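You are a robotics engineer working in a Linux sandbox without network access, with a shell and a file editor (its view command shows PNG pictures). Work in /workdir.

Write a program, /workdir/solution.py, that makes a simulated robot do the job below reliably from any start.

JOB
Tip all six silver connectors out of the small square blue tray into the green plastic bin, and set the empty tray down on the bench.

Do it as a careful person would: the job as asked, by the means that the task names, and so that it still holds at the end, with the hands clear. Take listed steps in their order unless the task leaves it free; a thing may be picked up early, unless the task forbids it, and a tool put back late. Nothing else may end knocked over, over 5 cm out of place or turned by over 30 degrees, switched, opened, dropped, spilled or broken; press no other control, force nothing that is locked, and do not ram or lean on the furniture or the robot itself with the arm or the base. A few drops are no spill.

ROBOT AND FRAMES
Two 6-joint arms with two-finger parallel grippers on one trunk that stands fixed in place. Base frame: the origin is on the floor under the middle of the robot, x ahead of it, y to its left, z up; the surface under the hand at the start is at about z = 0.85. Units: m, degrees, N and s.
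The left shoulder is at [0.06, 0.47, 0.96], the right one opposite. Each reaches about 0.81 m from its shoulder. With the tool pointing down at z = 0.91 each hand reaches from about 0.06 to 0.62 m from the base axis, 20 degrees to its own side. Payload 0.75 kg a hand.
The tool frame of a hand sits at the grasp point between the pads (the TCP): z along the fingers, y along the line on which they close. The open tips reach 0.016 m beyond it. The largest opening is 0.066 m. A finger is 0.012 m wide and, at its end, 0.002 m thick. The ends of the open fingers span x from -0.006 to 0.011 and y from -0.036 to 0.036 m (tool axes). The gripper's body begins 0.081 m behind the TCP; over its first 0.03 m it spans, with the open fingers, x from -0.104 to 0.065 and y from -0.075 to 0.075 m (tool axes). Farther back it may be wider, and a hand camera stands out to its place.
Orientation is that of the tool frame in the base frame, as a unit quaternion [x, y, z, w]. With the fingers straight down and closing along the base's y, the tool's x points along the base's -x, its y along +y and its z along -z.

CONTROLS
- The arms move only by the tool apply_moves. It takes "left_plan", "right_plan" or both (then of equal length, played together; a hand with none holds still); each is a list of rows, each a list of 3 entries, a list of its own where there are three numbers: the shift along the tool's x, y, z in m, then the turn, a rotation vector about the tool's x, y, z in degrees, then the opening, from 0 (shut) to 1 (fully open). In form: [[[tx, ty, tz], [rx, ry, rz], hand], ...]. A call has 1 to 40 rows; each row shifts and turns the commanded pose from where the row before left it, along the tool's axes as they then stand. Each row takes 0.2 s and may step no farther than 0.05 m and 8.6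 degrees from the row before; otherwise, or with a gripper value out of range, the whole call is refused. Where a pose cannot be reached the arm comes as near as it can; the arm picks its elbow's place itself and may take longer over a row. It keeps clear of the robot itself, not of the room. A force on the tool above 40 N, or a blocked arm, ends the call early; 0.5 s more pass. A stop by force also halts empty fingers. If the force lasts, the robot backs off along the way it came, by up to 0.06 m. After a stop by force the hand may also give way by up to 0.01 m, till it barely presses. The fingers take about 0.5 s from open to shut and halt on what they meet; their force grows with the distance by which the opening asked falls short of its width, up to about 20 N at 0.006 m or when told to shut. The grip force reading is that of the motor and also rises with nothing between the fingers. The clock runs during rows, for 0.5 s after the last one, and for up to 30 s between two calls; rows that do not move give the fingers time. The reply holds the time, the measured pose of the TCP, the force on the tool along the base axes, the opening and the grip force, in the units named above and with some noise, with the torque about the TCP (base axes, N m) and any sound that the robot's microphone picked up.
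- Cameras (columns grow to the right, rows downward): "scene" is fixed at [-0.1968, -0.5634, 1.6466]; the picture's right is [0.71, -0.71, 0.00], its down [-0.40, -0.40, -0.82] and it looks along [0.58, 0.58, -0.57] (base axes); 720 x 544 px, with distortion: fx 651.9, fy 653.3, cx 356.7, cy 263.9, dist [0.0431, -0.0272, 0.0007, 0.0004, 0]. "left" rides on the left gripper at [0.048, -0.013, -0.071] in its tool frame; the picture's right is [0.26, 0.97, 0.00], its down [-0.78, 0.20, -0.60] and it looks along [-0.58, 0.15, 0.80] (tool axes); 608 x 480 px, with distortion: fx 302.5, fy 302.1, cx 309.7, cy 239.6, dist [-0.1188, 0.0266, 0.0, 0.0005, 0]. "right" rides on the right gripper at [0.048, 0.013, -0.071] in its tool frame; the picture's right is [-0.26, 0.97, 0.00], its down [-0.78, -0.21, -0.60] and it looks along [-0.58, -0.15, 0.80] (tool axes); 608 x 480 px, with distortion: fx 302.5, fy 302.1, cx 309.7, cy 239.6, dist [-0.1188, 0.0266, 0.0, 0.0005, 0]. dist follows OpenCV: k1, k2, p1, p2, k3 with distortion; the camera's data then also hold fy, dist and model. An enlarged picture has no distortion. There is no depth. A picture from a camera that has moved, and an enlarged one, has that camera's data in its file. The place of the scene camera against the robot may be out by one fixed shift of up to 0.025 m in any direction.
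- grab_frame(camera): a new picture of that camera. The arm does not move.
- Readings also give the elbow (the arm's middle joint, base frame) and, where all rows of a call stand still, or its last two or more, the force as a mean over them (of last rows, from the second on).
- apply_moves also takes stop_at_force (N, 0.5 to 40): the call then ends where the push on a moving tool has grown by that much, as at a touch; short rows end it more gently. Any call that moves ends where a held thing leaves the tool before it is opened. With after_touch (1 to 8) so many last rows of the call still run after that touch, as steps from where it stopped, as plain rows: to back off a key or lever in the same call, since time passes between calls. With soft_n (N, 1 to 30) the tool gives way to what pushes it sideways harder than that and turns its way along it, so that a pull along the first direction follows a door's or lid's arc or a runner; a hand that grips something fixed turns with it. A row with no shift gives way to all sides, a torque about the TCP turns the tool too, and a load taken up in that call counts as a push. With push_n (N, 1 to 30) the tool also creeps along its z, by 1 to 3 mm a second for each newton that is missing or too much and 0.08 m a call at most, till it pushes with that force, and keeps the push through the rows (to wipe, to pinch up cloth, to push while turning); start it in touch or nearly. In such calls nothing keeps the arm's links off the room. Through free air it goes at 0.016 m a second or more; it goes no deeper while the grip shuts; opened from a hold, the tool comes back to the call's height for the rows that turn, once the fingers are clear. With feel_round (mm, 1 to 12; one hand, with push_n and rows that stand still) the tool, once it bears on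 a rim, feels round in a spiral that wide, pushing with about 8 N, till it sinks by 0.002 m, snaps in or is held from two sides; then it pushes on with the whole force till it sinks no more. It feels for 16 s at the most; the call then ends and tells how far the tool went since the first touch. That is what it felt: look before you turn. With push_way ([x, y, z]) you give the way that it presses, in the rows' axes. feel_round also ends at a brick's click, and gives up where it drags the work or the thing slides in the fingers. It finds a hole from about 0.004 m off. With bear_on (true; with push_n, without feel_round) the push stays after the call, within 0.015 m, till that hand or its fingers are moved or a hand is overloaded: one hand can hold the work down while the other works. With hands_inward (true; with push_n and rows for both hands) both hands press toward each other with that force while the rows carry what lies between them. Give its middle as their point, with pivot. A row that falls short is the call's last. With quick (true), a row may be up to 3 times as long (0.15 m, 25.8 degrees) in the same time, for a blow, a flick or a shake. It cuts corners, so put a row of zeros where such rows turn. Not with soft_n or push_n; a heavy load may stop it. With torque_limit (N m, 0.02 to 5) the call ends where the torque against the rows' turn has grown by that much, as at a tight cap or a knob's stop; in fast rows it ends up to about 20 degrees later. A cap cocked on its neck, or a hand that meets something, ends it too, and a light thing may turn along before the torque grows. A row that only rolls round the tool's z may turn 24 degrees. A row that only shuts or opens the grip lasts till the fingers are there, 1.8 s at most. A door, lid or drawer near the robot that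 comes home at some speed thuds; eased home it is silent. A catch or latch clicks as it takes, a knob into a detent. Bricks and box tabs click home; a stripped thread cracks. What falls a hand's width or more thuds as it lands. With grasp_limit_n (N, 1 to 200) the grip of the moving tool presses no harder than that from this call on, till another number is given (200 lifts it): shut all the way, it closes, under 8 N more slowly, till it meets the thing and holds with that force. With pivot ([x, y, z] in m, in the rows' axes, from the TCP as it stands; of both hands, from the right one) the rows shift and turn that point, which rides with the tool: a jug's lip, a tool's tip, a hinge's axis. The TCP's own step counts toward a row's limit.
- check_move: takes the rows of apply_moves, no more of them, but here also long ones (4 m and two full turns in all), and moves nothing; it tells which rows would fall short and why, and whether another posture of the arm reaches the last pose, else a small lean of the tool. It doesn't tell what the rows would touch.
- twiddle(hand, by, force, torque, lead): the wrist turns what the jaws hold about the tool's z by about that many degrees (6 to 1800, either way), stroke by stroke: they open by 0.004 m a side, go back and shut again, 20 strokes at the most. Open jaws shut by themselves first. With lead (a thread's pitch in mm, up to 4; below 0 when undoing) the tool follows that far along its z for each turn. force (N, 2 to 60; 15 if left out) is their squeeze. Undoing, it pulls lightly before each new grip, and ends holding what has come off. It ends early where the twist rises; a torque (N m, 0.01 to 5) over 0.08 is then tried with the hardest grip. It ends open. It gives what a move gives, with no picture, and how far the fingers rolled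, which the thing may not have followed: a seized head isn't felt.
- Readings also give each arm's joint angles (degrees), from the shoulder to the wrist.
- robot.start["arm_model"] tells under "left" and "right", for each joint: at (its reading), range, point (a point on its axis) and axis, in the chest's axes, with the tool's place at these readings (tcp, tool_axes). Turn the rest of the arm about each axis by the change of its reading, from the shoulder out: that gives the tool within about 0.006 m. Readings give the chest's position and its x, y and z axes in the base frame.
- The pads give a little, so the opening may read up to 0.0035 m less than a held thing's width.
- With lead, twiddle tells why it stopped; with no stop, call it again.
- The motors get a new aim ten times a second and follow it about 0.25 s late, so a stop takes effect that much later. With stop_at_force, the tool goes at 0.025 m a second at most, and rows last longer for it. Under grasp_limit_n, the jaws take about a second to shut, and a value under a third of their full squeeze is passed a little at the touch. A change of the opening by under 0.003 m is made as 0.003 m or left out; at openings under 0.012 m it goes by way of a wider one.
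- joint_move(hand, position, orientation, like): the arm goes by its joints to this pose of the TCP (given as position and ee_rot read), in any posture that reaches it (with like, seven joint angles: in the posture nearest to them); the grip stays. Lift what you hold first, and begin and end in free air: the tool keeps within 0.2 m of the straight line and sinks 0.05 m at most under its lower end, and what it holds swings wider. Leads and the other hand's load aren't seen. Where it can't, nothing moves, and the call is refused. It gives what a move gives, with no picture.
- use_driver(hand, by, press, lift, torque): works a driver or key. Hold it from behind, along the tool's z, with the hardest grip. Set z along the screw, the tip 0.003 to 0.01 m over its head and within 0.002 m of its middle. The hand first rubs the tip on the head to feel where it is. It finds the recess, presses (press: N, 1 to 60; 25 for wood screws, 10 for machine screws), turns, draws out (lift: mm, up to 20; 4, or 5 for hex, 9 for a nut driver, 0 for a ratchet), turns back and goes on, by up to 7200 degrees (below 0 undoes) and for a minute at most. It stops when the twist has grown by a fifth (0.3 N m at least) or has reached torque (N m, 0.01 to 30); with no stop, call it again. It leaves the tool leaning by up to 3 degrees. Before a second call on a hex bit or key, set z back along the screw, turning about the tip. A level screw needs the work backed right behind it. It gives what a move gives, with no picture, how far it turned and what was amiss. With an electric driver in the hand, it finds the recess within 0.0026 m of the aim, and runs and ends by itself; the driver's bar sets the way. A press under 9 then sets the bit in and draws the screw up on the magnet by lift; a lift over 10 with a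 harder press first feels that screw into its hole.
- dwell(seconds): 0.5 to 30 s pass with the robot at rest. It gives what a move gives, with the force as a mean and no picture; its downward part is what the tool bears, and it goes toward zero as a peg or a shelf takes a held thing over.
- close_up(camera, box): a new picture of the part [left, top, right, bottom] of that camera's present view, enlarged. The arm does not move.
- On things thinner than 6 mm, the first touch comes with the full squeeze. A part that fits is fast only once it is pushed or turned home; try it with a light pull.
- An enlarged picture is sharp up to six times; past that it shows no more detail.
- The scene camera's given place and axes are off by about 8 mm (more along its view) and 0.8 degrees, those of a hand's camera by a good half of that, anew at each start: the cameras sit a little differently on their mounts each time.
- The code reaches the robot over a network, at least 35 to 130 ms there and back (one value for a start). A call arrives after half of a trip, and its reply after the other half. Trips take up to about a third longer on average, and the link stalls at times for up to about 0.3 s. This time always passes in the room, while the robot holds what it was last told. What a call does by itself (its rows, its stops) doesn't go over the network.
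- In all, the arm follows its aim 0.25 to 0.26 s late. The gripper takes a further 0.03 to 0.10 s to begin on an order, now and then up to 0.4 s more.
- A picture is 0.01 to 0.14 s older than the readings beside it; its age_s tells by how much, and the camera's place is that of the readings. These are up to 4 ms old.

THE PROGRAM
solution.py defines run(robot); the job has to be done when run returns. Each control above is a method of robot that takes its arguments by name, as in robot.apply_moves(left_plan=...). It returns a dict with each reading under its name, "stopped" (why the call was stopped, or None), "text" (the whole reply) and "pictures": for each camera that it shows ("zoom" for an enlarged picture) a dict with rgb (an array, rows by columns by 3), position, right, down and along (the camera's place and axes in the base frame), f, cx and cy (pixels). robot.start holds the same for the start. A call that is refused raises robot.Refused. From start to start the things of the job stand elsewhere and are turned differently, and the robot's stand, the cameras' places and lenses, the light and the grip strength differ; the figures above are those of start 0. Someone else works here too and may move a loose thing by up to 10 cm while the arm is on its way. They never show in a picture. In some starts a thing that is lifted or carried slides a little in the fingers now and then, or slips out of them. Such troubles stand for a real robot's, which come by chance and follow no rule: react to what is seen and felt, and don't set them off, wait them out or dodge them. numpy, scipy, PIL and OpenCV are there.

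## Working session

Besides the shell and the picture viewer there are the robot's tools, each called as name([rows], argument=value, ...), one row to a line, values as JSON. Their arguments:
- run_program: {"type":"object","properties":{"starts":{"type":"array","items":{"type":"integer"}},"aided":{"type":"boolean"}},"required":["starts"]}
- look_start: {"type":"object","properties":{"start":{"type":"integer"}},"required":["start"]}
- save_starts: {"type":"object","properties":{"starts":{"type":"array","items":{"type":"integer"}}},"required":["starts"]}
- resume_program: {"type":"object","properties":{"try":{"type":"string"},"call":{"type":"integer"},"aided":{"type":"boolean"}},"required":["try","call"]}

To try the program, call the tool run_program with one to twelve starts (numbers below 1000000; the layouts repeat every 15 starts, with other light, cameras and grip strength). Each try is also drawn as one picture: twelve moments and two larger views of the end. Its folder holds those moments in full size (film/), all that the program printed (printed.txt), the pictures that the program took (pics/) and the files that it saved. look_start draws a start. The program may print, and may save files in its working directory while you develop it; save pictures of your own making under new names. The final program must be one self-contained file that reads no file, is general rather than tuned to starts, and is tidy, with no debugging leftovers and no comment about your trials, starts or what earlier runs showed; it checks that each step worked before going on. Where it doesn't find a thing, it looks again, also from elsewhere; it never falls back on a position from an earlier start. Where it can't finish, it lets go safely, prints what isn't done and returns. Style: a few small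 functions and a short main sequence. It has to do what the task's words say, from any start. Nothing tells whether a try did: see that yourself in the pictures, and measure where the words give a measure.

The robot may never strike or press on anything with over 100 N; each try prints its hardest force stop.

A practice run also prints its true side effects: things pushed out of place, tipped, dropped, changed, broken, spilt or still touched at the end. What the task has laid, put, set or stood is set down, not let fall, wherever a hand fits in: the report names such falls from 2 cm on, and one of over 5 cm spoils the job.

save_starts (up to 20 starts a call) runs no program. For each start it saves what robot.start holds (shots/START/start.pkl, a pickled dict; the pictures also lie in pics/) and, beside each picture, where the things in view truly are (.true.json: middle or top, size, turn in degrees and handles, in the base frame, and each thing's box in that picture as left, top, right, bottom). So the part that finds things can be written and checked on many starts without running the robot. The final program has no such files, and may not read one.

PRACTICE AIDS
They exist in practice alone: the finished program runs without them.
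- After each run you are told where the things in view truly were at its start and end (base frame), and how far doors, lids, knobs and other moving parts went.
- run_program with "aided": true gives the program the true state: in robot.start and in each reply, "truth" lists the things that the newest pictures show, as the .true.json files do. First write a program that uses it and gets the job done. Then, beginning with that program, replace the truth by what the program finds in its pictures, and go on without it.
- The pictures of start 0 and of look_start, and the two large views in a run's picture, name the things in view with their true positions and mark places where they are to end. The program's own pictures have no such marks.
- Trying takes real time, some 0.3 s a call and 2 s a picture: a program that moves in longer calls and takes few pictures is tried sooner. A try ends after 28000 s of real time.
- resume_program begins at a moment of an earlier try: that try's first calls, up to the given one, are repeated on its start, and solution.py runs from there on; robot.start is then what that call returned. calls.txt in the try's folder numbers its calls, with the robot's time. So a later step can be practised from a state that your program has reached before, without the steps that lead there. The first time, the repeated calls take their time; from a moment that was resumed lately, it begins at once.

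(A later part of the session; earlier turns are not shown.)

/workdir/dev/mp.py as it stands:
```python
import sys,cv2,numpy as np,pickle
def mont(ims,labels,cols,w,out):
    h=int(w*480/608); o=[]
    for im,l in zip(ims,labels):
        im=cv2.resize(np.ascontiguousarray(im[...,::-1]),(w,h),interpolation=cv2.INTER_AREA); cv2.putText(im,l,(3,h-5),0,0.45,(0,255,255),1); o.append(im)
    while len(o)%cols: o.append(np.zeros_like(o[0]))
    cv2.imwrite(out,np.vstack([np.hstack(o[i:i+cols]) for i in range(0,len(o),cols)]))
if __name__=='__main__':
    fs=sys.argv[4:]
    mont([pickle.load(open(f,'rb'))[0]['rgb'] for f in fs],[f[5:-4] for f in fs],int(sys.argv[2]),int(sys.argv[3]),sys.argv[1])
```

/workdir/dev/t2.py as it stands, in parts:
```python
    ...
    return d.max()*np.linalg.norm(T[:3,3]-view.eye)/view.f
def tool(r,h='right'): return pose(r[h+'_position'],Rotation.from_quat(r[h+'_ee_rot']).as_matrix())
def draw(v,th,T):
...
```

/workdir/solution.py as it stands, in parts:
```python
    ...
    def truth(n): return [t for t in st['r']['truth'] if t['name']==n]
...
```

View /workdir/dev/a.png

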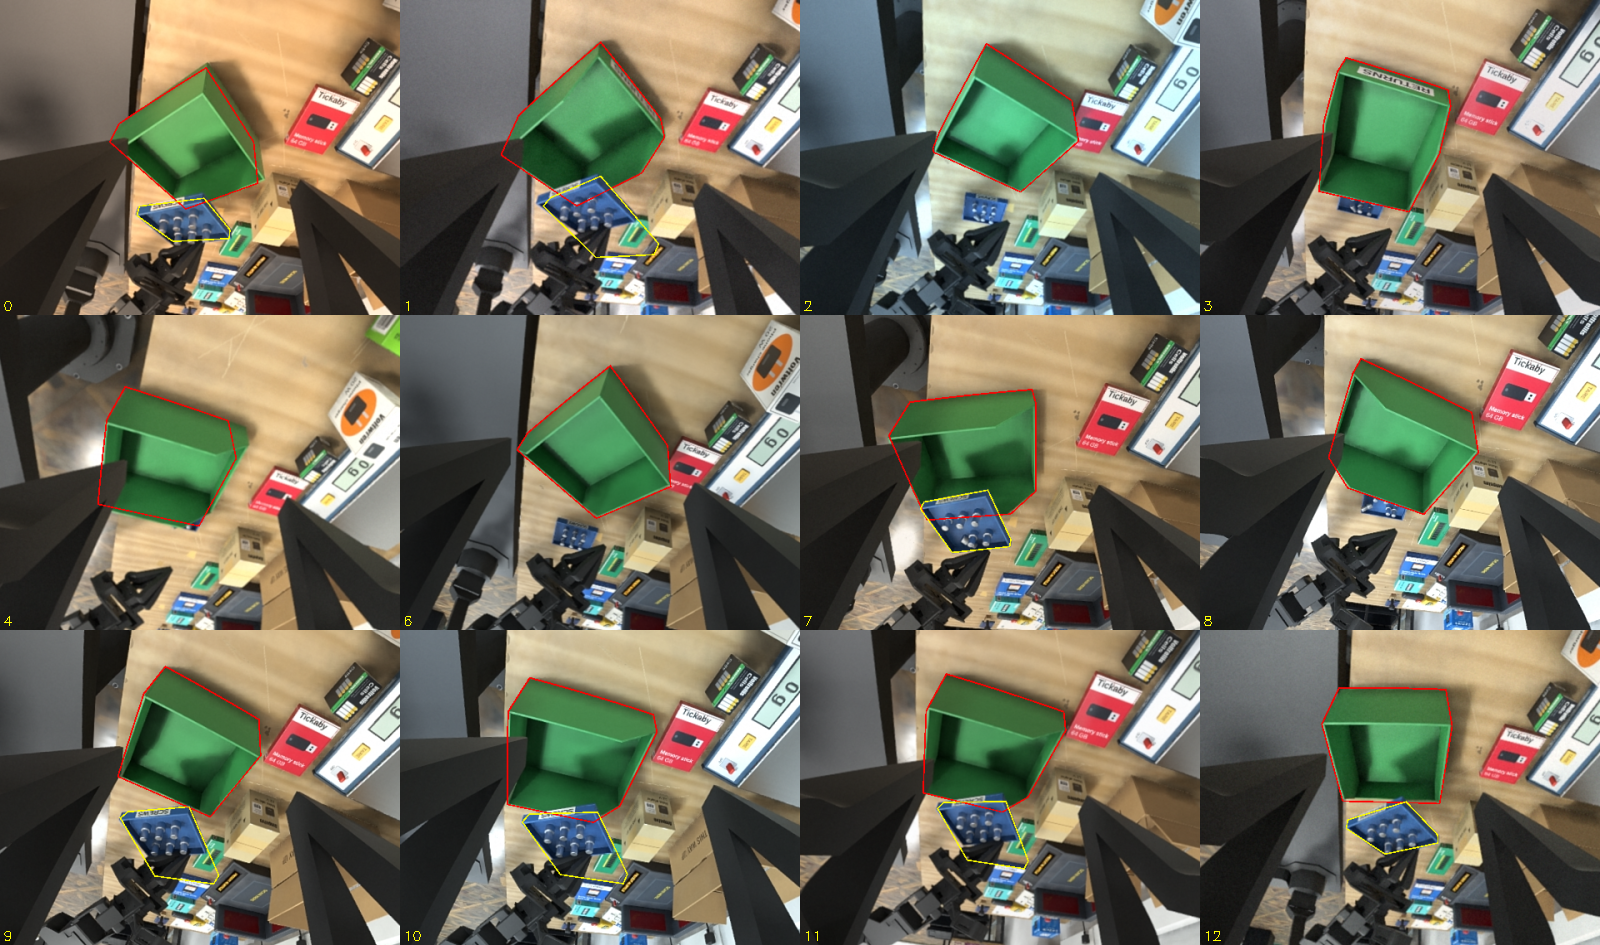

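```bash
cd /workdir/dev; cat > p_vision.py <<'EOF'
from collections import namedtuple
from itertools import product

import cv2
import numpy as np
from scipy.optimize import least_squares
from scipy.spatial.transform import Rotation

BENCH = 0.85
HALF, WALL, RIM = 0.055, 0.0035, 0.016      # the tray's half side, wall and height
BIN_RIM = 0.11
TIP = np.array([0.009, 0.0, 0.016])         # the fingertips' corner on the camera's side, tool frame

# A thing has its origin in the middle of its underside. hues: OpenCV hue; yaws: first guesses.
Thing = namedtuple("Thing", "name corners hues yaws")
TRAY = Thing("tray", np.array(list(product((-HALF, HALF), (-HALF, HALF), (0, RIM)))),
             (98, 120), range(0, 90, 30))
BIN = Thing("bin", np.array([(x, y, z) for x in (-0.085, 0.085) for y, z in
                             ((-0.1, 0), (0.1, 0), (0.1, BIN_RIM), (-0.05, BIN_RIM), (-0.1, 0.055))]),
            (42, 80), range(0, 360, 45))


# ---------------------------------------------------------------- poses (4 x 4 matrices)

def pose(place=(0, 0, 0), rotation=np.eye(3)):
    T = np.eye(4)
    T[:3, :3], T[:3, 3] = rotation, place
    return T


def turn(axes, *degrees):
    return Rotation.from_euler(axes, np.squeeze(degrees), degrees=True).as_matrix()


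def about(point, rotation):
    return pose(point - rotation @ point, rotation)


def apply(T, points):
    return np.asarray(points, float) @ T[:3, :3].T + T[:3, 3]


def yaw_of(T):
    return np.degrees(np.arctan2(T[1, 0], T[0, 0]))


def gap(A, B):
    """Distance (m) and angle (degrees) between two poses."""
    angle = Rotation.from_matrix(A[:3, :3].T @ B[:3, :3]).magnitude()
    return np.linalg.norm(A[:3, 3] - B[:3, 3]), np.degrees(angle)


def righting(T):
    """The least rotation that sets a pose upright."""
    return Rotation.align_vectors([[0, 0, 1]], [T[:3, 2]])[0].as_matrix()


# ---------------------------------------------------------------- seeing

class View:
    """One picture, with the ray of each pixel in the base frame."""

    def __init__(self, picture, camera=None, pivot=None):
        camera = camera_pose(picture) if camera is None else camera
        self.rgb, self.f, self.eye = picture["rgb"], picture["f"], camera[:3, 3]
        self.pivot = self.eye if pivot is None else pivot     # the point about which the camera may lean
        self.hsv = cv2.cvtColor(cv2.GaussianBlur(self.rgb, (0, 0), 0.7), cv2.COLOR_RGB2HSV).astype(int)
        lens = np.array([[self.f, 0, picture["cx"]], [0, picture.get("fy", self.f), picture["cy"]], [0, 0, 1]])
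        pixels = np.indices(self.rgb.shape[:2], float)[::-1].reshape(2, -1).T.copy()
        flat = cv2.undistortPoints(pixels[:, None], lens, np.array(picture.get("dist", [0] * 5), float))
        rays = flat[:, 0] @ camera[:3, :2].T + camera[:3, 2]
        self.rays = (rays / np.linalg.norm(rays, axis=1, keepdims=True)).reshape(self.rgb.shape)

    def coloured(self, thing):
        hue, saturation, value = np.moveaxis(self.hsv, 2, 0)
        return ((hue >= thing.hues[0]) & (hue <= thing.hues[1])
                & (saturation >= 65) & (saturation * value >= 20 * 255))

    def on_level(self, rays, z):
        """Where rays meet the level plane at height z."""
        return self.eye + rays * (z - self.eye[2]) / np.minimum(rays[..., 2:], -1e-6)

    def outside(self, corners, rays):
        """How many pixels each ray passes outside the outline of a convex body (below 0: inside)."""
        sight = corners - self.eye
        first, second = np.triu_indices(len(sight), 1)
        planes = np.cross(sight[first], sight[second])
        planes = np.vstack([planes, -planes]) / np.linalg.norm(np.vstack([planes, planes]), axis=1, keepdims=True)
        planes = planes[(planes @ sight.T).max(axis=1) < 1e-9]
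        return self.f * (rays @ planes.T).max(axis=-1, initial=-1)

    def upright(self, T):
        """The pose of a thing that stands level, without the camera's lean."""
        return about(self.pivot, righting(T)) @ T


def camera_pose(picture):
    return pose(picture["position"], np.transpose([picture["right"], picture["down"], picture["along"]]))


def edge_rays(view, mask):
    """Up to 300 rays along the outer edge of a mask, but not along the black gripper or the picture's border."""
    grown = cv2.dilate(mask.astype(np.uint8), cv2.getStructuringElement(cv2.MORPH_CROSS, (3, 3)))
    contours = cv2.findContours(grown, cv2.RETR_EXTERNAL, cv2.CHAIN_APPROX_NONE)[0]
    x, y = np.vstack([np.zeros((0, 1, 2), int), *contours])[:, 0].T
    value = view.hsv[..., 2]
    hidden = np.pad((~mask & (value < 0.3 * np.percentile(value, 80)))[1:-1, 1:-1], 1, constant_values=True)
    keep = cv2.blur(hidden.astype(np.float32), (5, 5))[y, x] < 0.18
    return view.rays[y[keep], x[keep]][::1 + keep.sum() // 300]


def fit(view, thing, rays, guess, spread, scales):
    """The pose near guess whose outline follows the edge rays.

    spread: doubt in the thing's x, y, z (m) and yaw, and in the camera's lean (degrees)."""
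    sigma = np.array([*spread[:3], *np.radians([spread[3], spread[4], spread[4]])])
    level, lean = view.upright(guess), righting(guess).T

    def seen(x):
        x = x * sigma
        tilt = Rotation.from_rotvec([x[4], x[5], 0]).as_matrix() @ lean
        return about(view.pivot, tilt) @ level @ pose(x[:3], Rotation.from_rotvec([0, 0, x[3]]).as_matrix())

    def misfit(x, scale):
        miss = view.outside(apply(seen(x), thing.corners), rays) / scale
        return np.concatenate([0.5 * np.sign(miss) * np.sqrt(np.log1p(miss ** 2)), x])

    x = np.zeros(6)
    for scale in scales:
        x = least_squares(misfit, x, args=(scale,), method="lm", max_nfev=120, xtol=1e-3, ftol=1e-4).x
    return seen(x)


def agreement(view, thing, T, mask):
    """Share of the mask's edge that lies on the posed outline, and of the outline filled with colour."""
    corners = apply(T, thing.corners)
    rays = edge_rays(view, mask)
    inside = view.outside(corners, view.rays[::2, ::2]) < 0
    if len(rays) < 20 or not inside.any():
        return 0.0, 0.0
    return np.mean(abs(view.outside(corners, rays)) < 2), mask[::2, ::2][inside].mean()


def patches(view, thing):
    """Each patch of the thing's colour that is within the arms' reach and about its size."""
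    count, labels, stats, _ = cv2.connectedComponentsWithStats(view.coloured(thing).astype(np.uint8))
    size = np.ptp(thing.corners, axis=0)
    for label in np.flatnonzero(stats[1:, cv2.CC_STAT_AREA] > 150) + 1:
        mask = labels == label
        ray = view.rays[mask].mean(axis=0)
        middle = view.on_level(ray, BENCH + size[2] / 2)
        area = mask.sum() * (np.linalg.norm(middle - view.eye) / view.f) ** 2
        if 0.1 < middle[0] < 0.8 and abs(middle[1]) < 0.8 and 0.15 < area / (size[0] * size[1]) < 3:
            yield mask, np.array([*middle[:2], BENCH])


def candidates(view, thing, lean):
    out = []
    for mask, place in patches(view, thing):
        rays = edge_rays(view, mask)
        px = view.f / np.linalg.norm(place - view.eye)
        fits = [fit(view, thing, rays[::3], pose(place, turn("z", yaw)), (0.1, 0.1, 0.006, 60, lean), (0.01 * px, 2))
                for yaw in thing.yaws]
        T = min(fits, key=lambda T: np.minimum(abs(view.outside(apply(T, thing.corners), rays)), 3).sum())
        out.append((fit(view, thing, rays, T, (0.03, 0.03, 0.005, 10, lean / 2), (1,)), mask))
    return out


def camera_shift(views, tool):
    """How far a hand camera truly sits from its given place (tool axes), from the open fingertips.

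    views: pictures from different poses, the last one taken at the tool pose given."""
    view = views[-1]
    brightest = np.max([v.hsv[..., 2] for v in views], axis=0)
    rays, eye = view.rays @ tool[:3, :3], (view.eye - tool[:3, 3]) @ tool[:3, :3]
    across, wanted = [], []
    for side in (-1, 1):
        tip = TIP + [0, side * 0.0335, 0]
        sight = (tip - eye) / np.linalg.norm(tip - eye)
        near = rays @ sight > np.cos(0.25)
        dark = near & (brightest < np.percentile(brightest[near], [3, 50]) @ [0.6, 0.4])
        labels = cv2.connectedComponents(cv2.morphologyEx(dark.astype(np.uint8), cv2.MORPH_OPEN, np.ones((3, 3))))[1]
        finger = rays[labels == 1 + np.bincount(labels.ravel(), minlength=2)[1:].argmax()]
        if not len(finger):
            return None
        ray = finger[np.argmax(finger @ (np.cross(sight, [0, -1, 0]) - [0, side * 0.45, 0]))]
        across.append(np.eye(3) - np.outer(ray, ray))
        wanted.append(across[-1] @ (tip - eye))
    shift, miss = np.linalg.lstsq(np.vstack(across), np.concatenate(wanted), rcond=None)[:2]
    return shift if miss[0] < 0.0012 ** 2 and np.linalg.norm(shift) < 0.02 else None


def near_outline(view, thing, T, pixels):
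    return view.coloured(thing) & (view.outside(apply(T, thing.corners), view.rays) < pixels)
EOF
cat > t5.py <<'EOF'
from p_vision import *
from mp import mont
import pickle,time,sys
np.set_printoptions(precision=3,suppress=True,linewidth=170)
def tool(r,h='right'): return pose(r[h+'_position'],Rotation.from_quat(r[h+'_ee_rot']).as_matrix())
def draw(v,th,T,im=None):
    o=v.outside(apply(T,th.corners),v.rays); im=v.rgb.copy() if im is None else im; im[abs(o)<0.8]=(255,0,0); return im
def eul(T): return Rotation.from_matrix(T[:3,:3]).as_euler('xyz',degrees=True).round(1)
def hole(view,thing,T,mask):
    top=thing.corners[thing.corners[:,2]>0]
    ins=view.outside(apply(T,top),view.rays)<0
    d=cv2.distanceTransform((ins&~mask).astype('u1'),cv2.DIST_L2,3)
    return d.max()*np.linalg.norm(T[:3,3]-view.eye)/view.f
class H:
    def __init__(s,start,h,first):
        s.L=lambda n:pickle.load(open(f'../runs/006_start{start}/{n}.pkl','rb'))
        d=pickle.load(open(f'../shots/{start}/start.pkl','rb')); s.h=h
        s.mount=np.linalg.inv(tool(d,h))@camera_pose(d['pictures'][h]); c=s.L(first)[0]
        s.shift=camera_shift([View(d['pictures'][h]),View(c)],camera_pose(c)@np.linalg.inv(s.mount))
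    def view(s,n):
        c,z,r=s.L(n); s.tool=camera_pose(c)@np.linalg.inv(s.mount); s.truth={x['name']:x for x in z['truth']}
        return View(c,s.tool@pose(s.shift)@s.mount,s.tool[:3,3])
if __name__=='__main__':
  ims=[];labs=[]
  for s in [0,1,2,3,4,6,7,8,9,10,11,12]:
    h=H(s,'left','l0'); line=f'{s:2d}'
    for n in('l0','l1','l3'):
      v=h.view(n); tr=h.truth['returns bin']; b0=np.array([*tr['centre'][:2],.85]); t0=time.time(); im=v.rgb.copy()
      for T1,m in candidates(v,BIN,3):
        U=v.upright(T1); e=U[:3,3]-b0; ok=np.linalg.norm(e)<.08; draw(v,BIN,T1,im)
        line+=(f' |{(e*1000).round().astype(int)} {(yaw_of(U)-tr["yaw"]+180)%360-180:.0f} ' if ok else ' (x')+' %.2f %.2f'%agreement(v,BIN,T1,m)
      if n=='l0': ims.append(im);labs.append(str(s))
    print(line,'t%.1f'%(time.time()-t0))
  mont(ims,labs,4,400,'a.png')
EOF
python t5.py
```

```text
 0 |[ -4 -29   3] -2  0.72 0.95 |[ -4 -31   2] -2  0.69 0.93 |[-2 -2 -1] -0  0.94 0.91 (x 0.51 0.15 t0.3
 1 |[-1  0 -2] -0  0.81 0.93 |[-5 -6  0] 0  0.68 0.87 |[4 0 1] 1  0.99 0.88 t0.1
 2 |[ 9 -8  1] 2  1.00 0.99 |[ 9 -8  1] 2  0.99 0.99 |[ 3 -1  1] 2  0.90 0.95 t0.1
 3 |[-12   2   5] -2  0.79 0.90 |[-11   0   5] -2  0.79 0.91 |[-2  3  1] -1  0.96 0.90 (x 0.47 0.16 t0.3
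 4 (x 1.00 0.97 |[ 2 -7 -9] 0  1.00 0.91 (x 0.55 0.68 |[3 6 3] 1  1.00 0.92 (x 0.59 0.73 |[4 5 4] 1  1.00 0.93 t0.3
 6 |[-6 -7  3] -2  1.00 0.99 |[-6 -5  3] -2  0.99 0.98 |[-1 -7  0] -3  0.97 0.96 (x 0.49 0.15 t0.2
 7 |[0 6 3] 0  0.93 0.93 (x 0.51 0.16 |[-2  3  4] 0  0.72 0.83 (x 0.48 0.16 |[-2  5  3] 0  0.90 0.88 (x 0.48 0.15 t0.3
 8 |[ 3 -1  3] 2  0.99 0.96 |[ 4 -3  3] 2  0.99 0.97 |[ 1 -3  3] 3  0.98 0.96 t0.1
 9 |[-29  -4  -3] -5  0.99 0.98 |[-29  -4  -3] -5  0.96 0.96 |[-2  1 -1] -6  0.98 0.90 (x 0.47 0.14 t0.3
10 |[-10   3   3] -3  0.93 0.93 |[-11   0   4] -2  0.80 0.90 |[-2  3  1] -2  0.80 0.84 t0.2
11 |[-1 -3  0] -1  0.96 0.95 |[-2 -6  0] -1  0.83 0.91 |[ 2 -1 -2] -0  0.84 0.88 t0.2
12 |[16  3  2] 2  0.77 0.97 |[16  4  2] 3  0.77 0.95 |[3 5 1] 3  0.97 0.93 (x 0.47 0.14 t0.3
```

View /workdir/dev/a.png

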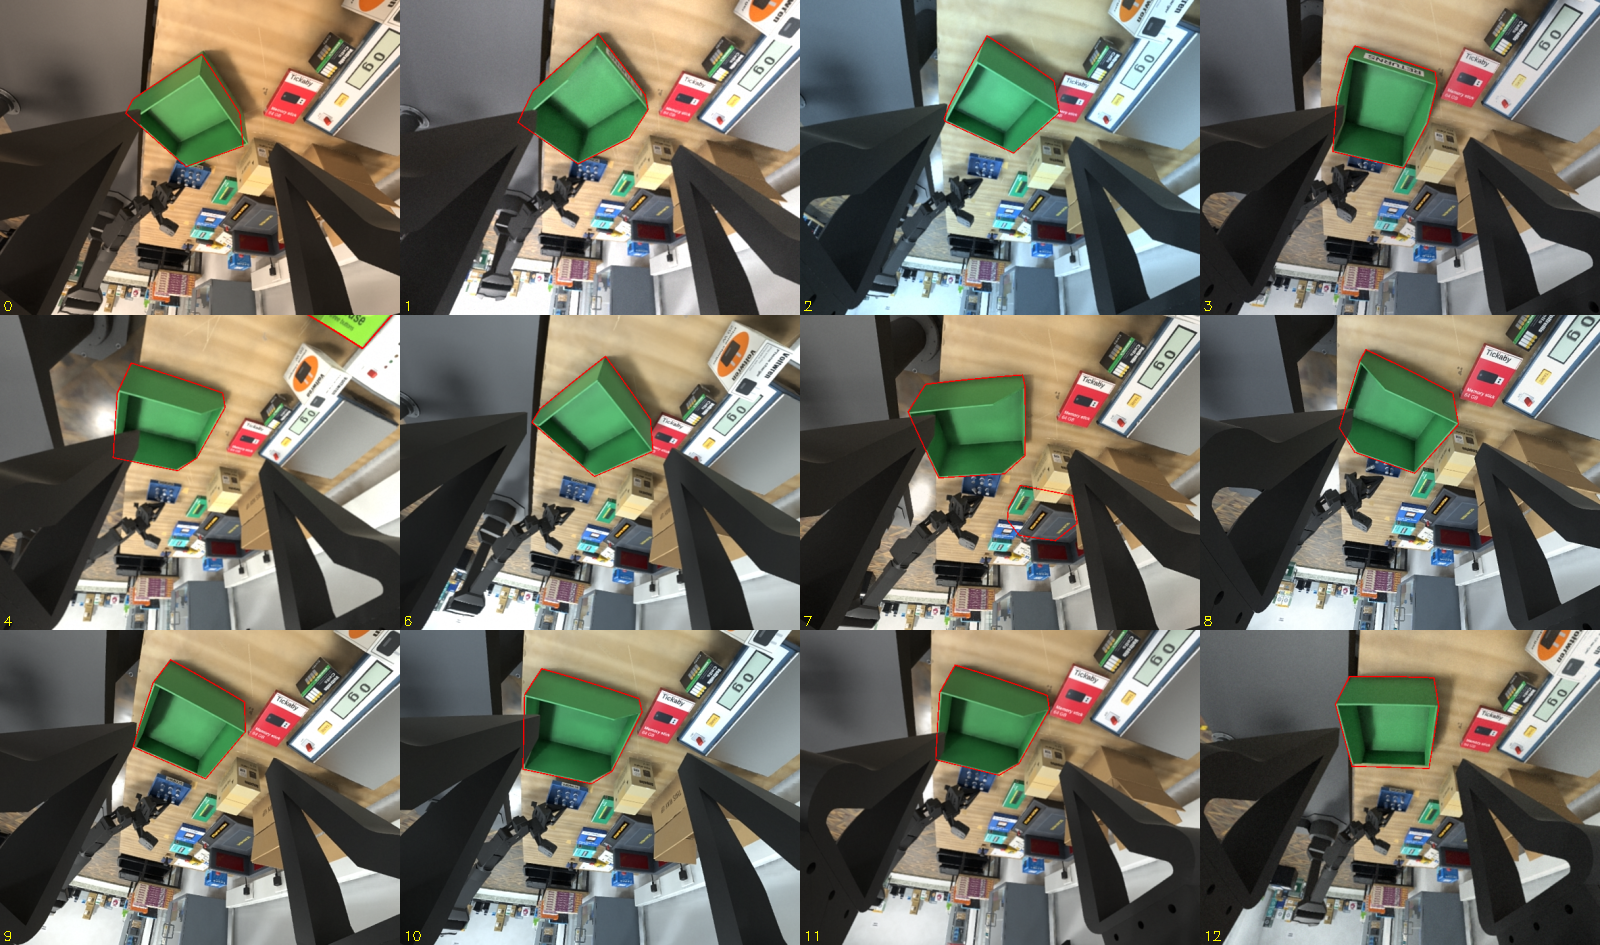

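```bash
cd /workdir/dev; sed -i 's/(42, 80), range(0, 360, 45)/(36, 80), range(0, 360, 45)/' p_vision.py; cat > t6.py <<'EOF'
from t5 import *
def silver(view,T):
    ins=view.outside(apply(T,TRAY.corners*[.93,.93,1])[1::2],view.rays)<0
    v=view.hsv[...,2]; m=ins&~view.coloured(TRAY)&(v>.3*np.percentile(v,80))
    d=cv2.distanceTransform(m.astype('u1'),cv2.DIST_L2,3); k=np.linalg.norm(T[:3,3]-view.eye)/view.f
    return d.max()*k*1000, m.sum()*k*k*1e4,m
ims=[];labs=[]
for s in [0,1,2,3,4,6,7,8,9,10,11,12]:
    h=H(s,'right','a0'); hl=H(s,'left','l0'); line=f'{s:2d}'
    for hh,n in((h,'a0'),(h,'a1'),(h,'c1'),(hl,'l3')):
      v=hh.view(n); tr=hh.truth.get('screws tray'); b0=np.array([*tr['centre'][:2],.85]) if tr else np.zeros(3); im=v.rgb.copy()
      for T1,m in candidates(v,TRAY,3):
        U=v.upright(T1); e=U[:3,3]-b0; ok=np.linalg.norm(e)<.08; draw(v,TRAY,T1,im); a=agreement(v,TRAY,T1,m); sv=silver(v,T1)
        if ok or min(a)>.6: line+=(f' |{n}{(e*1000).round().astype(int)}' if ok else ' (x')+' %.2f %.2f'%a+' h%.0f a%.0f'%sv[:2]
        if ok: im[sv[2]]=(255,255,0)
      if n=='c1': ims.append(im);labs.append(str(s))
    print(line)
mont(ims,labs,4,400,'a.png')
EOF
python t6.py; python t5.py | head -4
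```

```text
 0 |a0[ 4  0 -1] 0.88 0.85 h7 a15 |a1[ 3 10  5] 0.68 0.90 h6 a11 |c1[ 5  0 -1] 1.00 0.96 h1 a0 |l3[-10 -39   6] 0.97 0.97 h0 a0 (x 0.97 0.75 h16 a14
 1 |a0[ 6 -5  1] 1.00 0.92 h6 a9 |a1[5 1 4] 0.95 0.94 h5 a6 |c1[ 6 -6  2] 1.00 0.98 h0 a0 |l3[  2 -18   5] 0.84 0.94 h0 a0
 2 |a0[ 5 -8 -1] 0.94 0.88 h6 a12 |a1[ 11 -19  -3] 0.74 0.92 h6 a8 (x 0.67 0.75 h8 a17 |c1[ 4 -8 -1] 1.00 0.90 h7 a14 |l3[14 -3  8] 0.86 0.93 h2 a1
 3 |a0[ 1 -1  4] 1.00 0.92 h6 a10 |a1[-4 -5 -2] 0.85 0.92 h5 a7 (x 0.64 0.75 h8 a16 |c1[-2  0  4] 1.00 0.91 h7 a12 |l3[-20 -21  12] 1.00 0.92 h5 a7
 4 |a0[ 2 -2  1] 0.93 0.85 h7 a12 |a1[ 1 -4 -2] 0.81 0.91 h6 a8 (x 0.67 0.75 h7 a16 |c1[ 4 18 -5] 0.62 0.80 h12 a34 (x 0.80 0.76 h7 a5
 6 |a0[9 4 4] 0.86 0.85 h6 a10 |a1[-11  20   3] 0.85 0.91 h5 a7 (x 0.65 0.77 h8 a14 |c1[9 4 4] 0.91 0.87 h6 a10 |l3[-26 -22   7] 0.84 0.89 h5 a7 (x 0.95 0.76 h11 a9
 7 |a0[ 7 -5  0] 1.00 0.88 h7 a12 |a1[ 4 -3  0] 0.91 0.90 h6 a8 (x 0.67 0.75 h8 a15 |c1[ 7 -5  0] 1.00 0.98 h1 a0 |l3[-10 -31   9] 0.92 0.96 h2 a0 (x 0.75 0.76 h11 a9
 8 |a0[ 1 -8  0] 1.00 0.92 h6 a10 |a1[ 13 -25  -2] 0.99 0.93 h6 a6 |c1[ 1 -8 -1] 1.00 0.91 h6 a11 (x 0.78 0.78 h8 a6
 9 |a0[ 1 11  1] 0.95 0.86 h7 a13 |a1[-14  19   2] 0.77 0.87 h6 a9 |c1[ 2 10  3] 1.00 0.98 h1 a0 |l3[-37 -21   5] 0.84 0.95 h0 a0 (x 0.60 0.61 h18 a15
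10 |a0[-1  5  1] 0.99 0.89 h6 a11 |a1[-6 12  2] 0.88 0.91 h6 a7 |c1[-2  3  2] 1.00 0.97 h1 a0 |l3[-26  -4   5] 0.84 0.95 h0 a0 (x 0.83 0.60 h13 a31
11 |a0[0 8 1] 0.90 0.85 h7 a16 |a1[-11  12  -2] 0.70 0.86 h7 a9 |c1[0 7 1] 1.00 0.97 h1 a0 |l3[ -4 -42   6] 1.00 0.96 h0 a0 (x 0.79 0.76 h11 a8
12 |a0[ 9 -2  2] 0.88 0.85 h6 a11 |a1[-1 11  5] 0.91 0.92 h6 a8 |c1[ 9 -2  3] 1.00 0.97 h1 a0 |l3[ 20 -11   4] 0.85 0.94 h0 a0
 0 |[ 2 -9  3] -2  0.86 0.96 |[  2 -11   4] -1  0.78 0.95 |[-3  0  0] -0  0.97 0.91 (x 0.51 0.16 t0.3
 1 |[-3  4  0] 0  1.00 0.94 |[-5 -2  2] 0  0.85 0.87 |[5 0 2] 1  0.98 0.88 t0.1
 2 |[ 9 -8  1] 2  1.00 0.99 |[10 -7  0] 2  1.00 0.99 |[ 3 -1  1] 2  0.90 0.95 t0.1
 3 |[-12   4   5] -2  0.80 0.90 |[-11   4   4] -1  0.80 0.91 |[-2  4  2] -1  0.96 0.90 (x 0.48 0.17 t0.4
```

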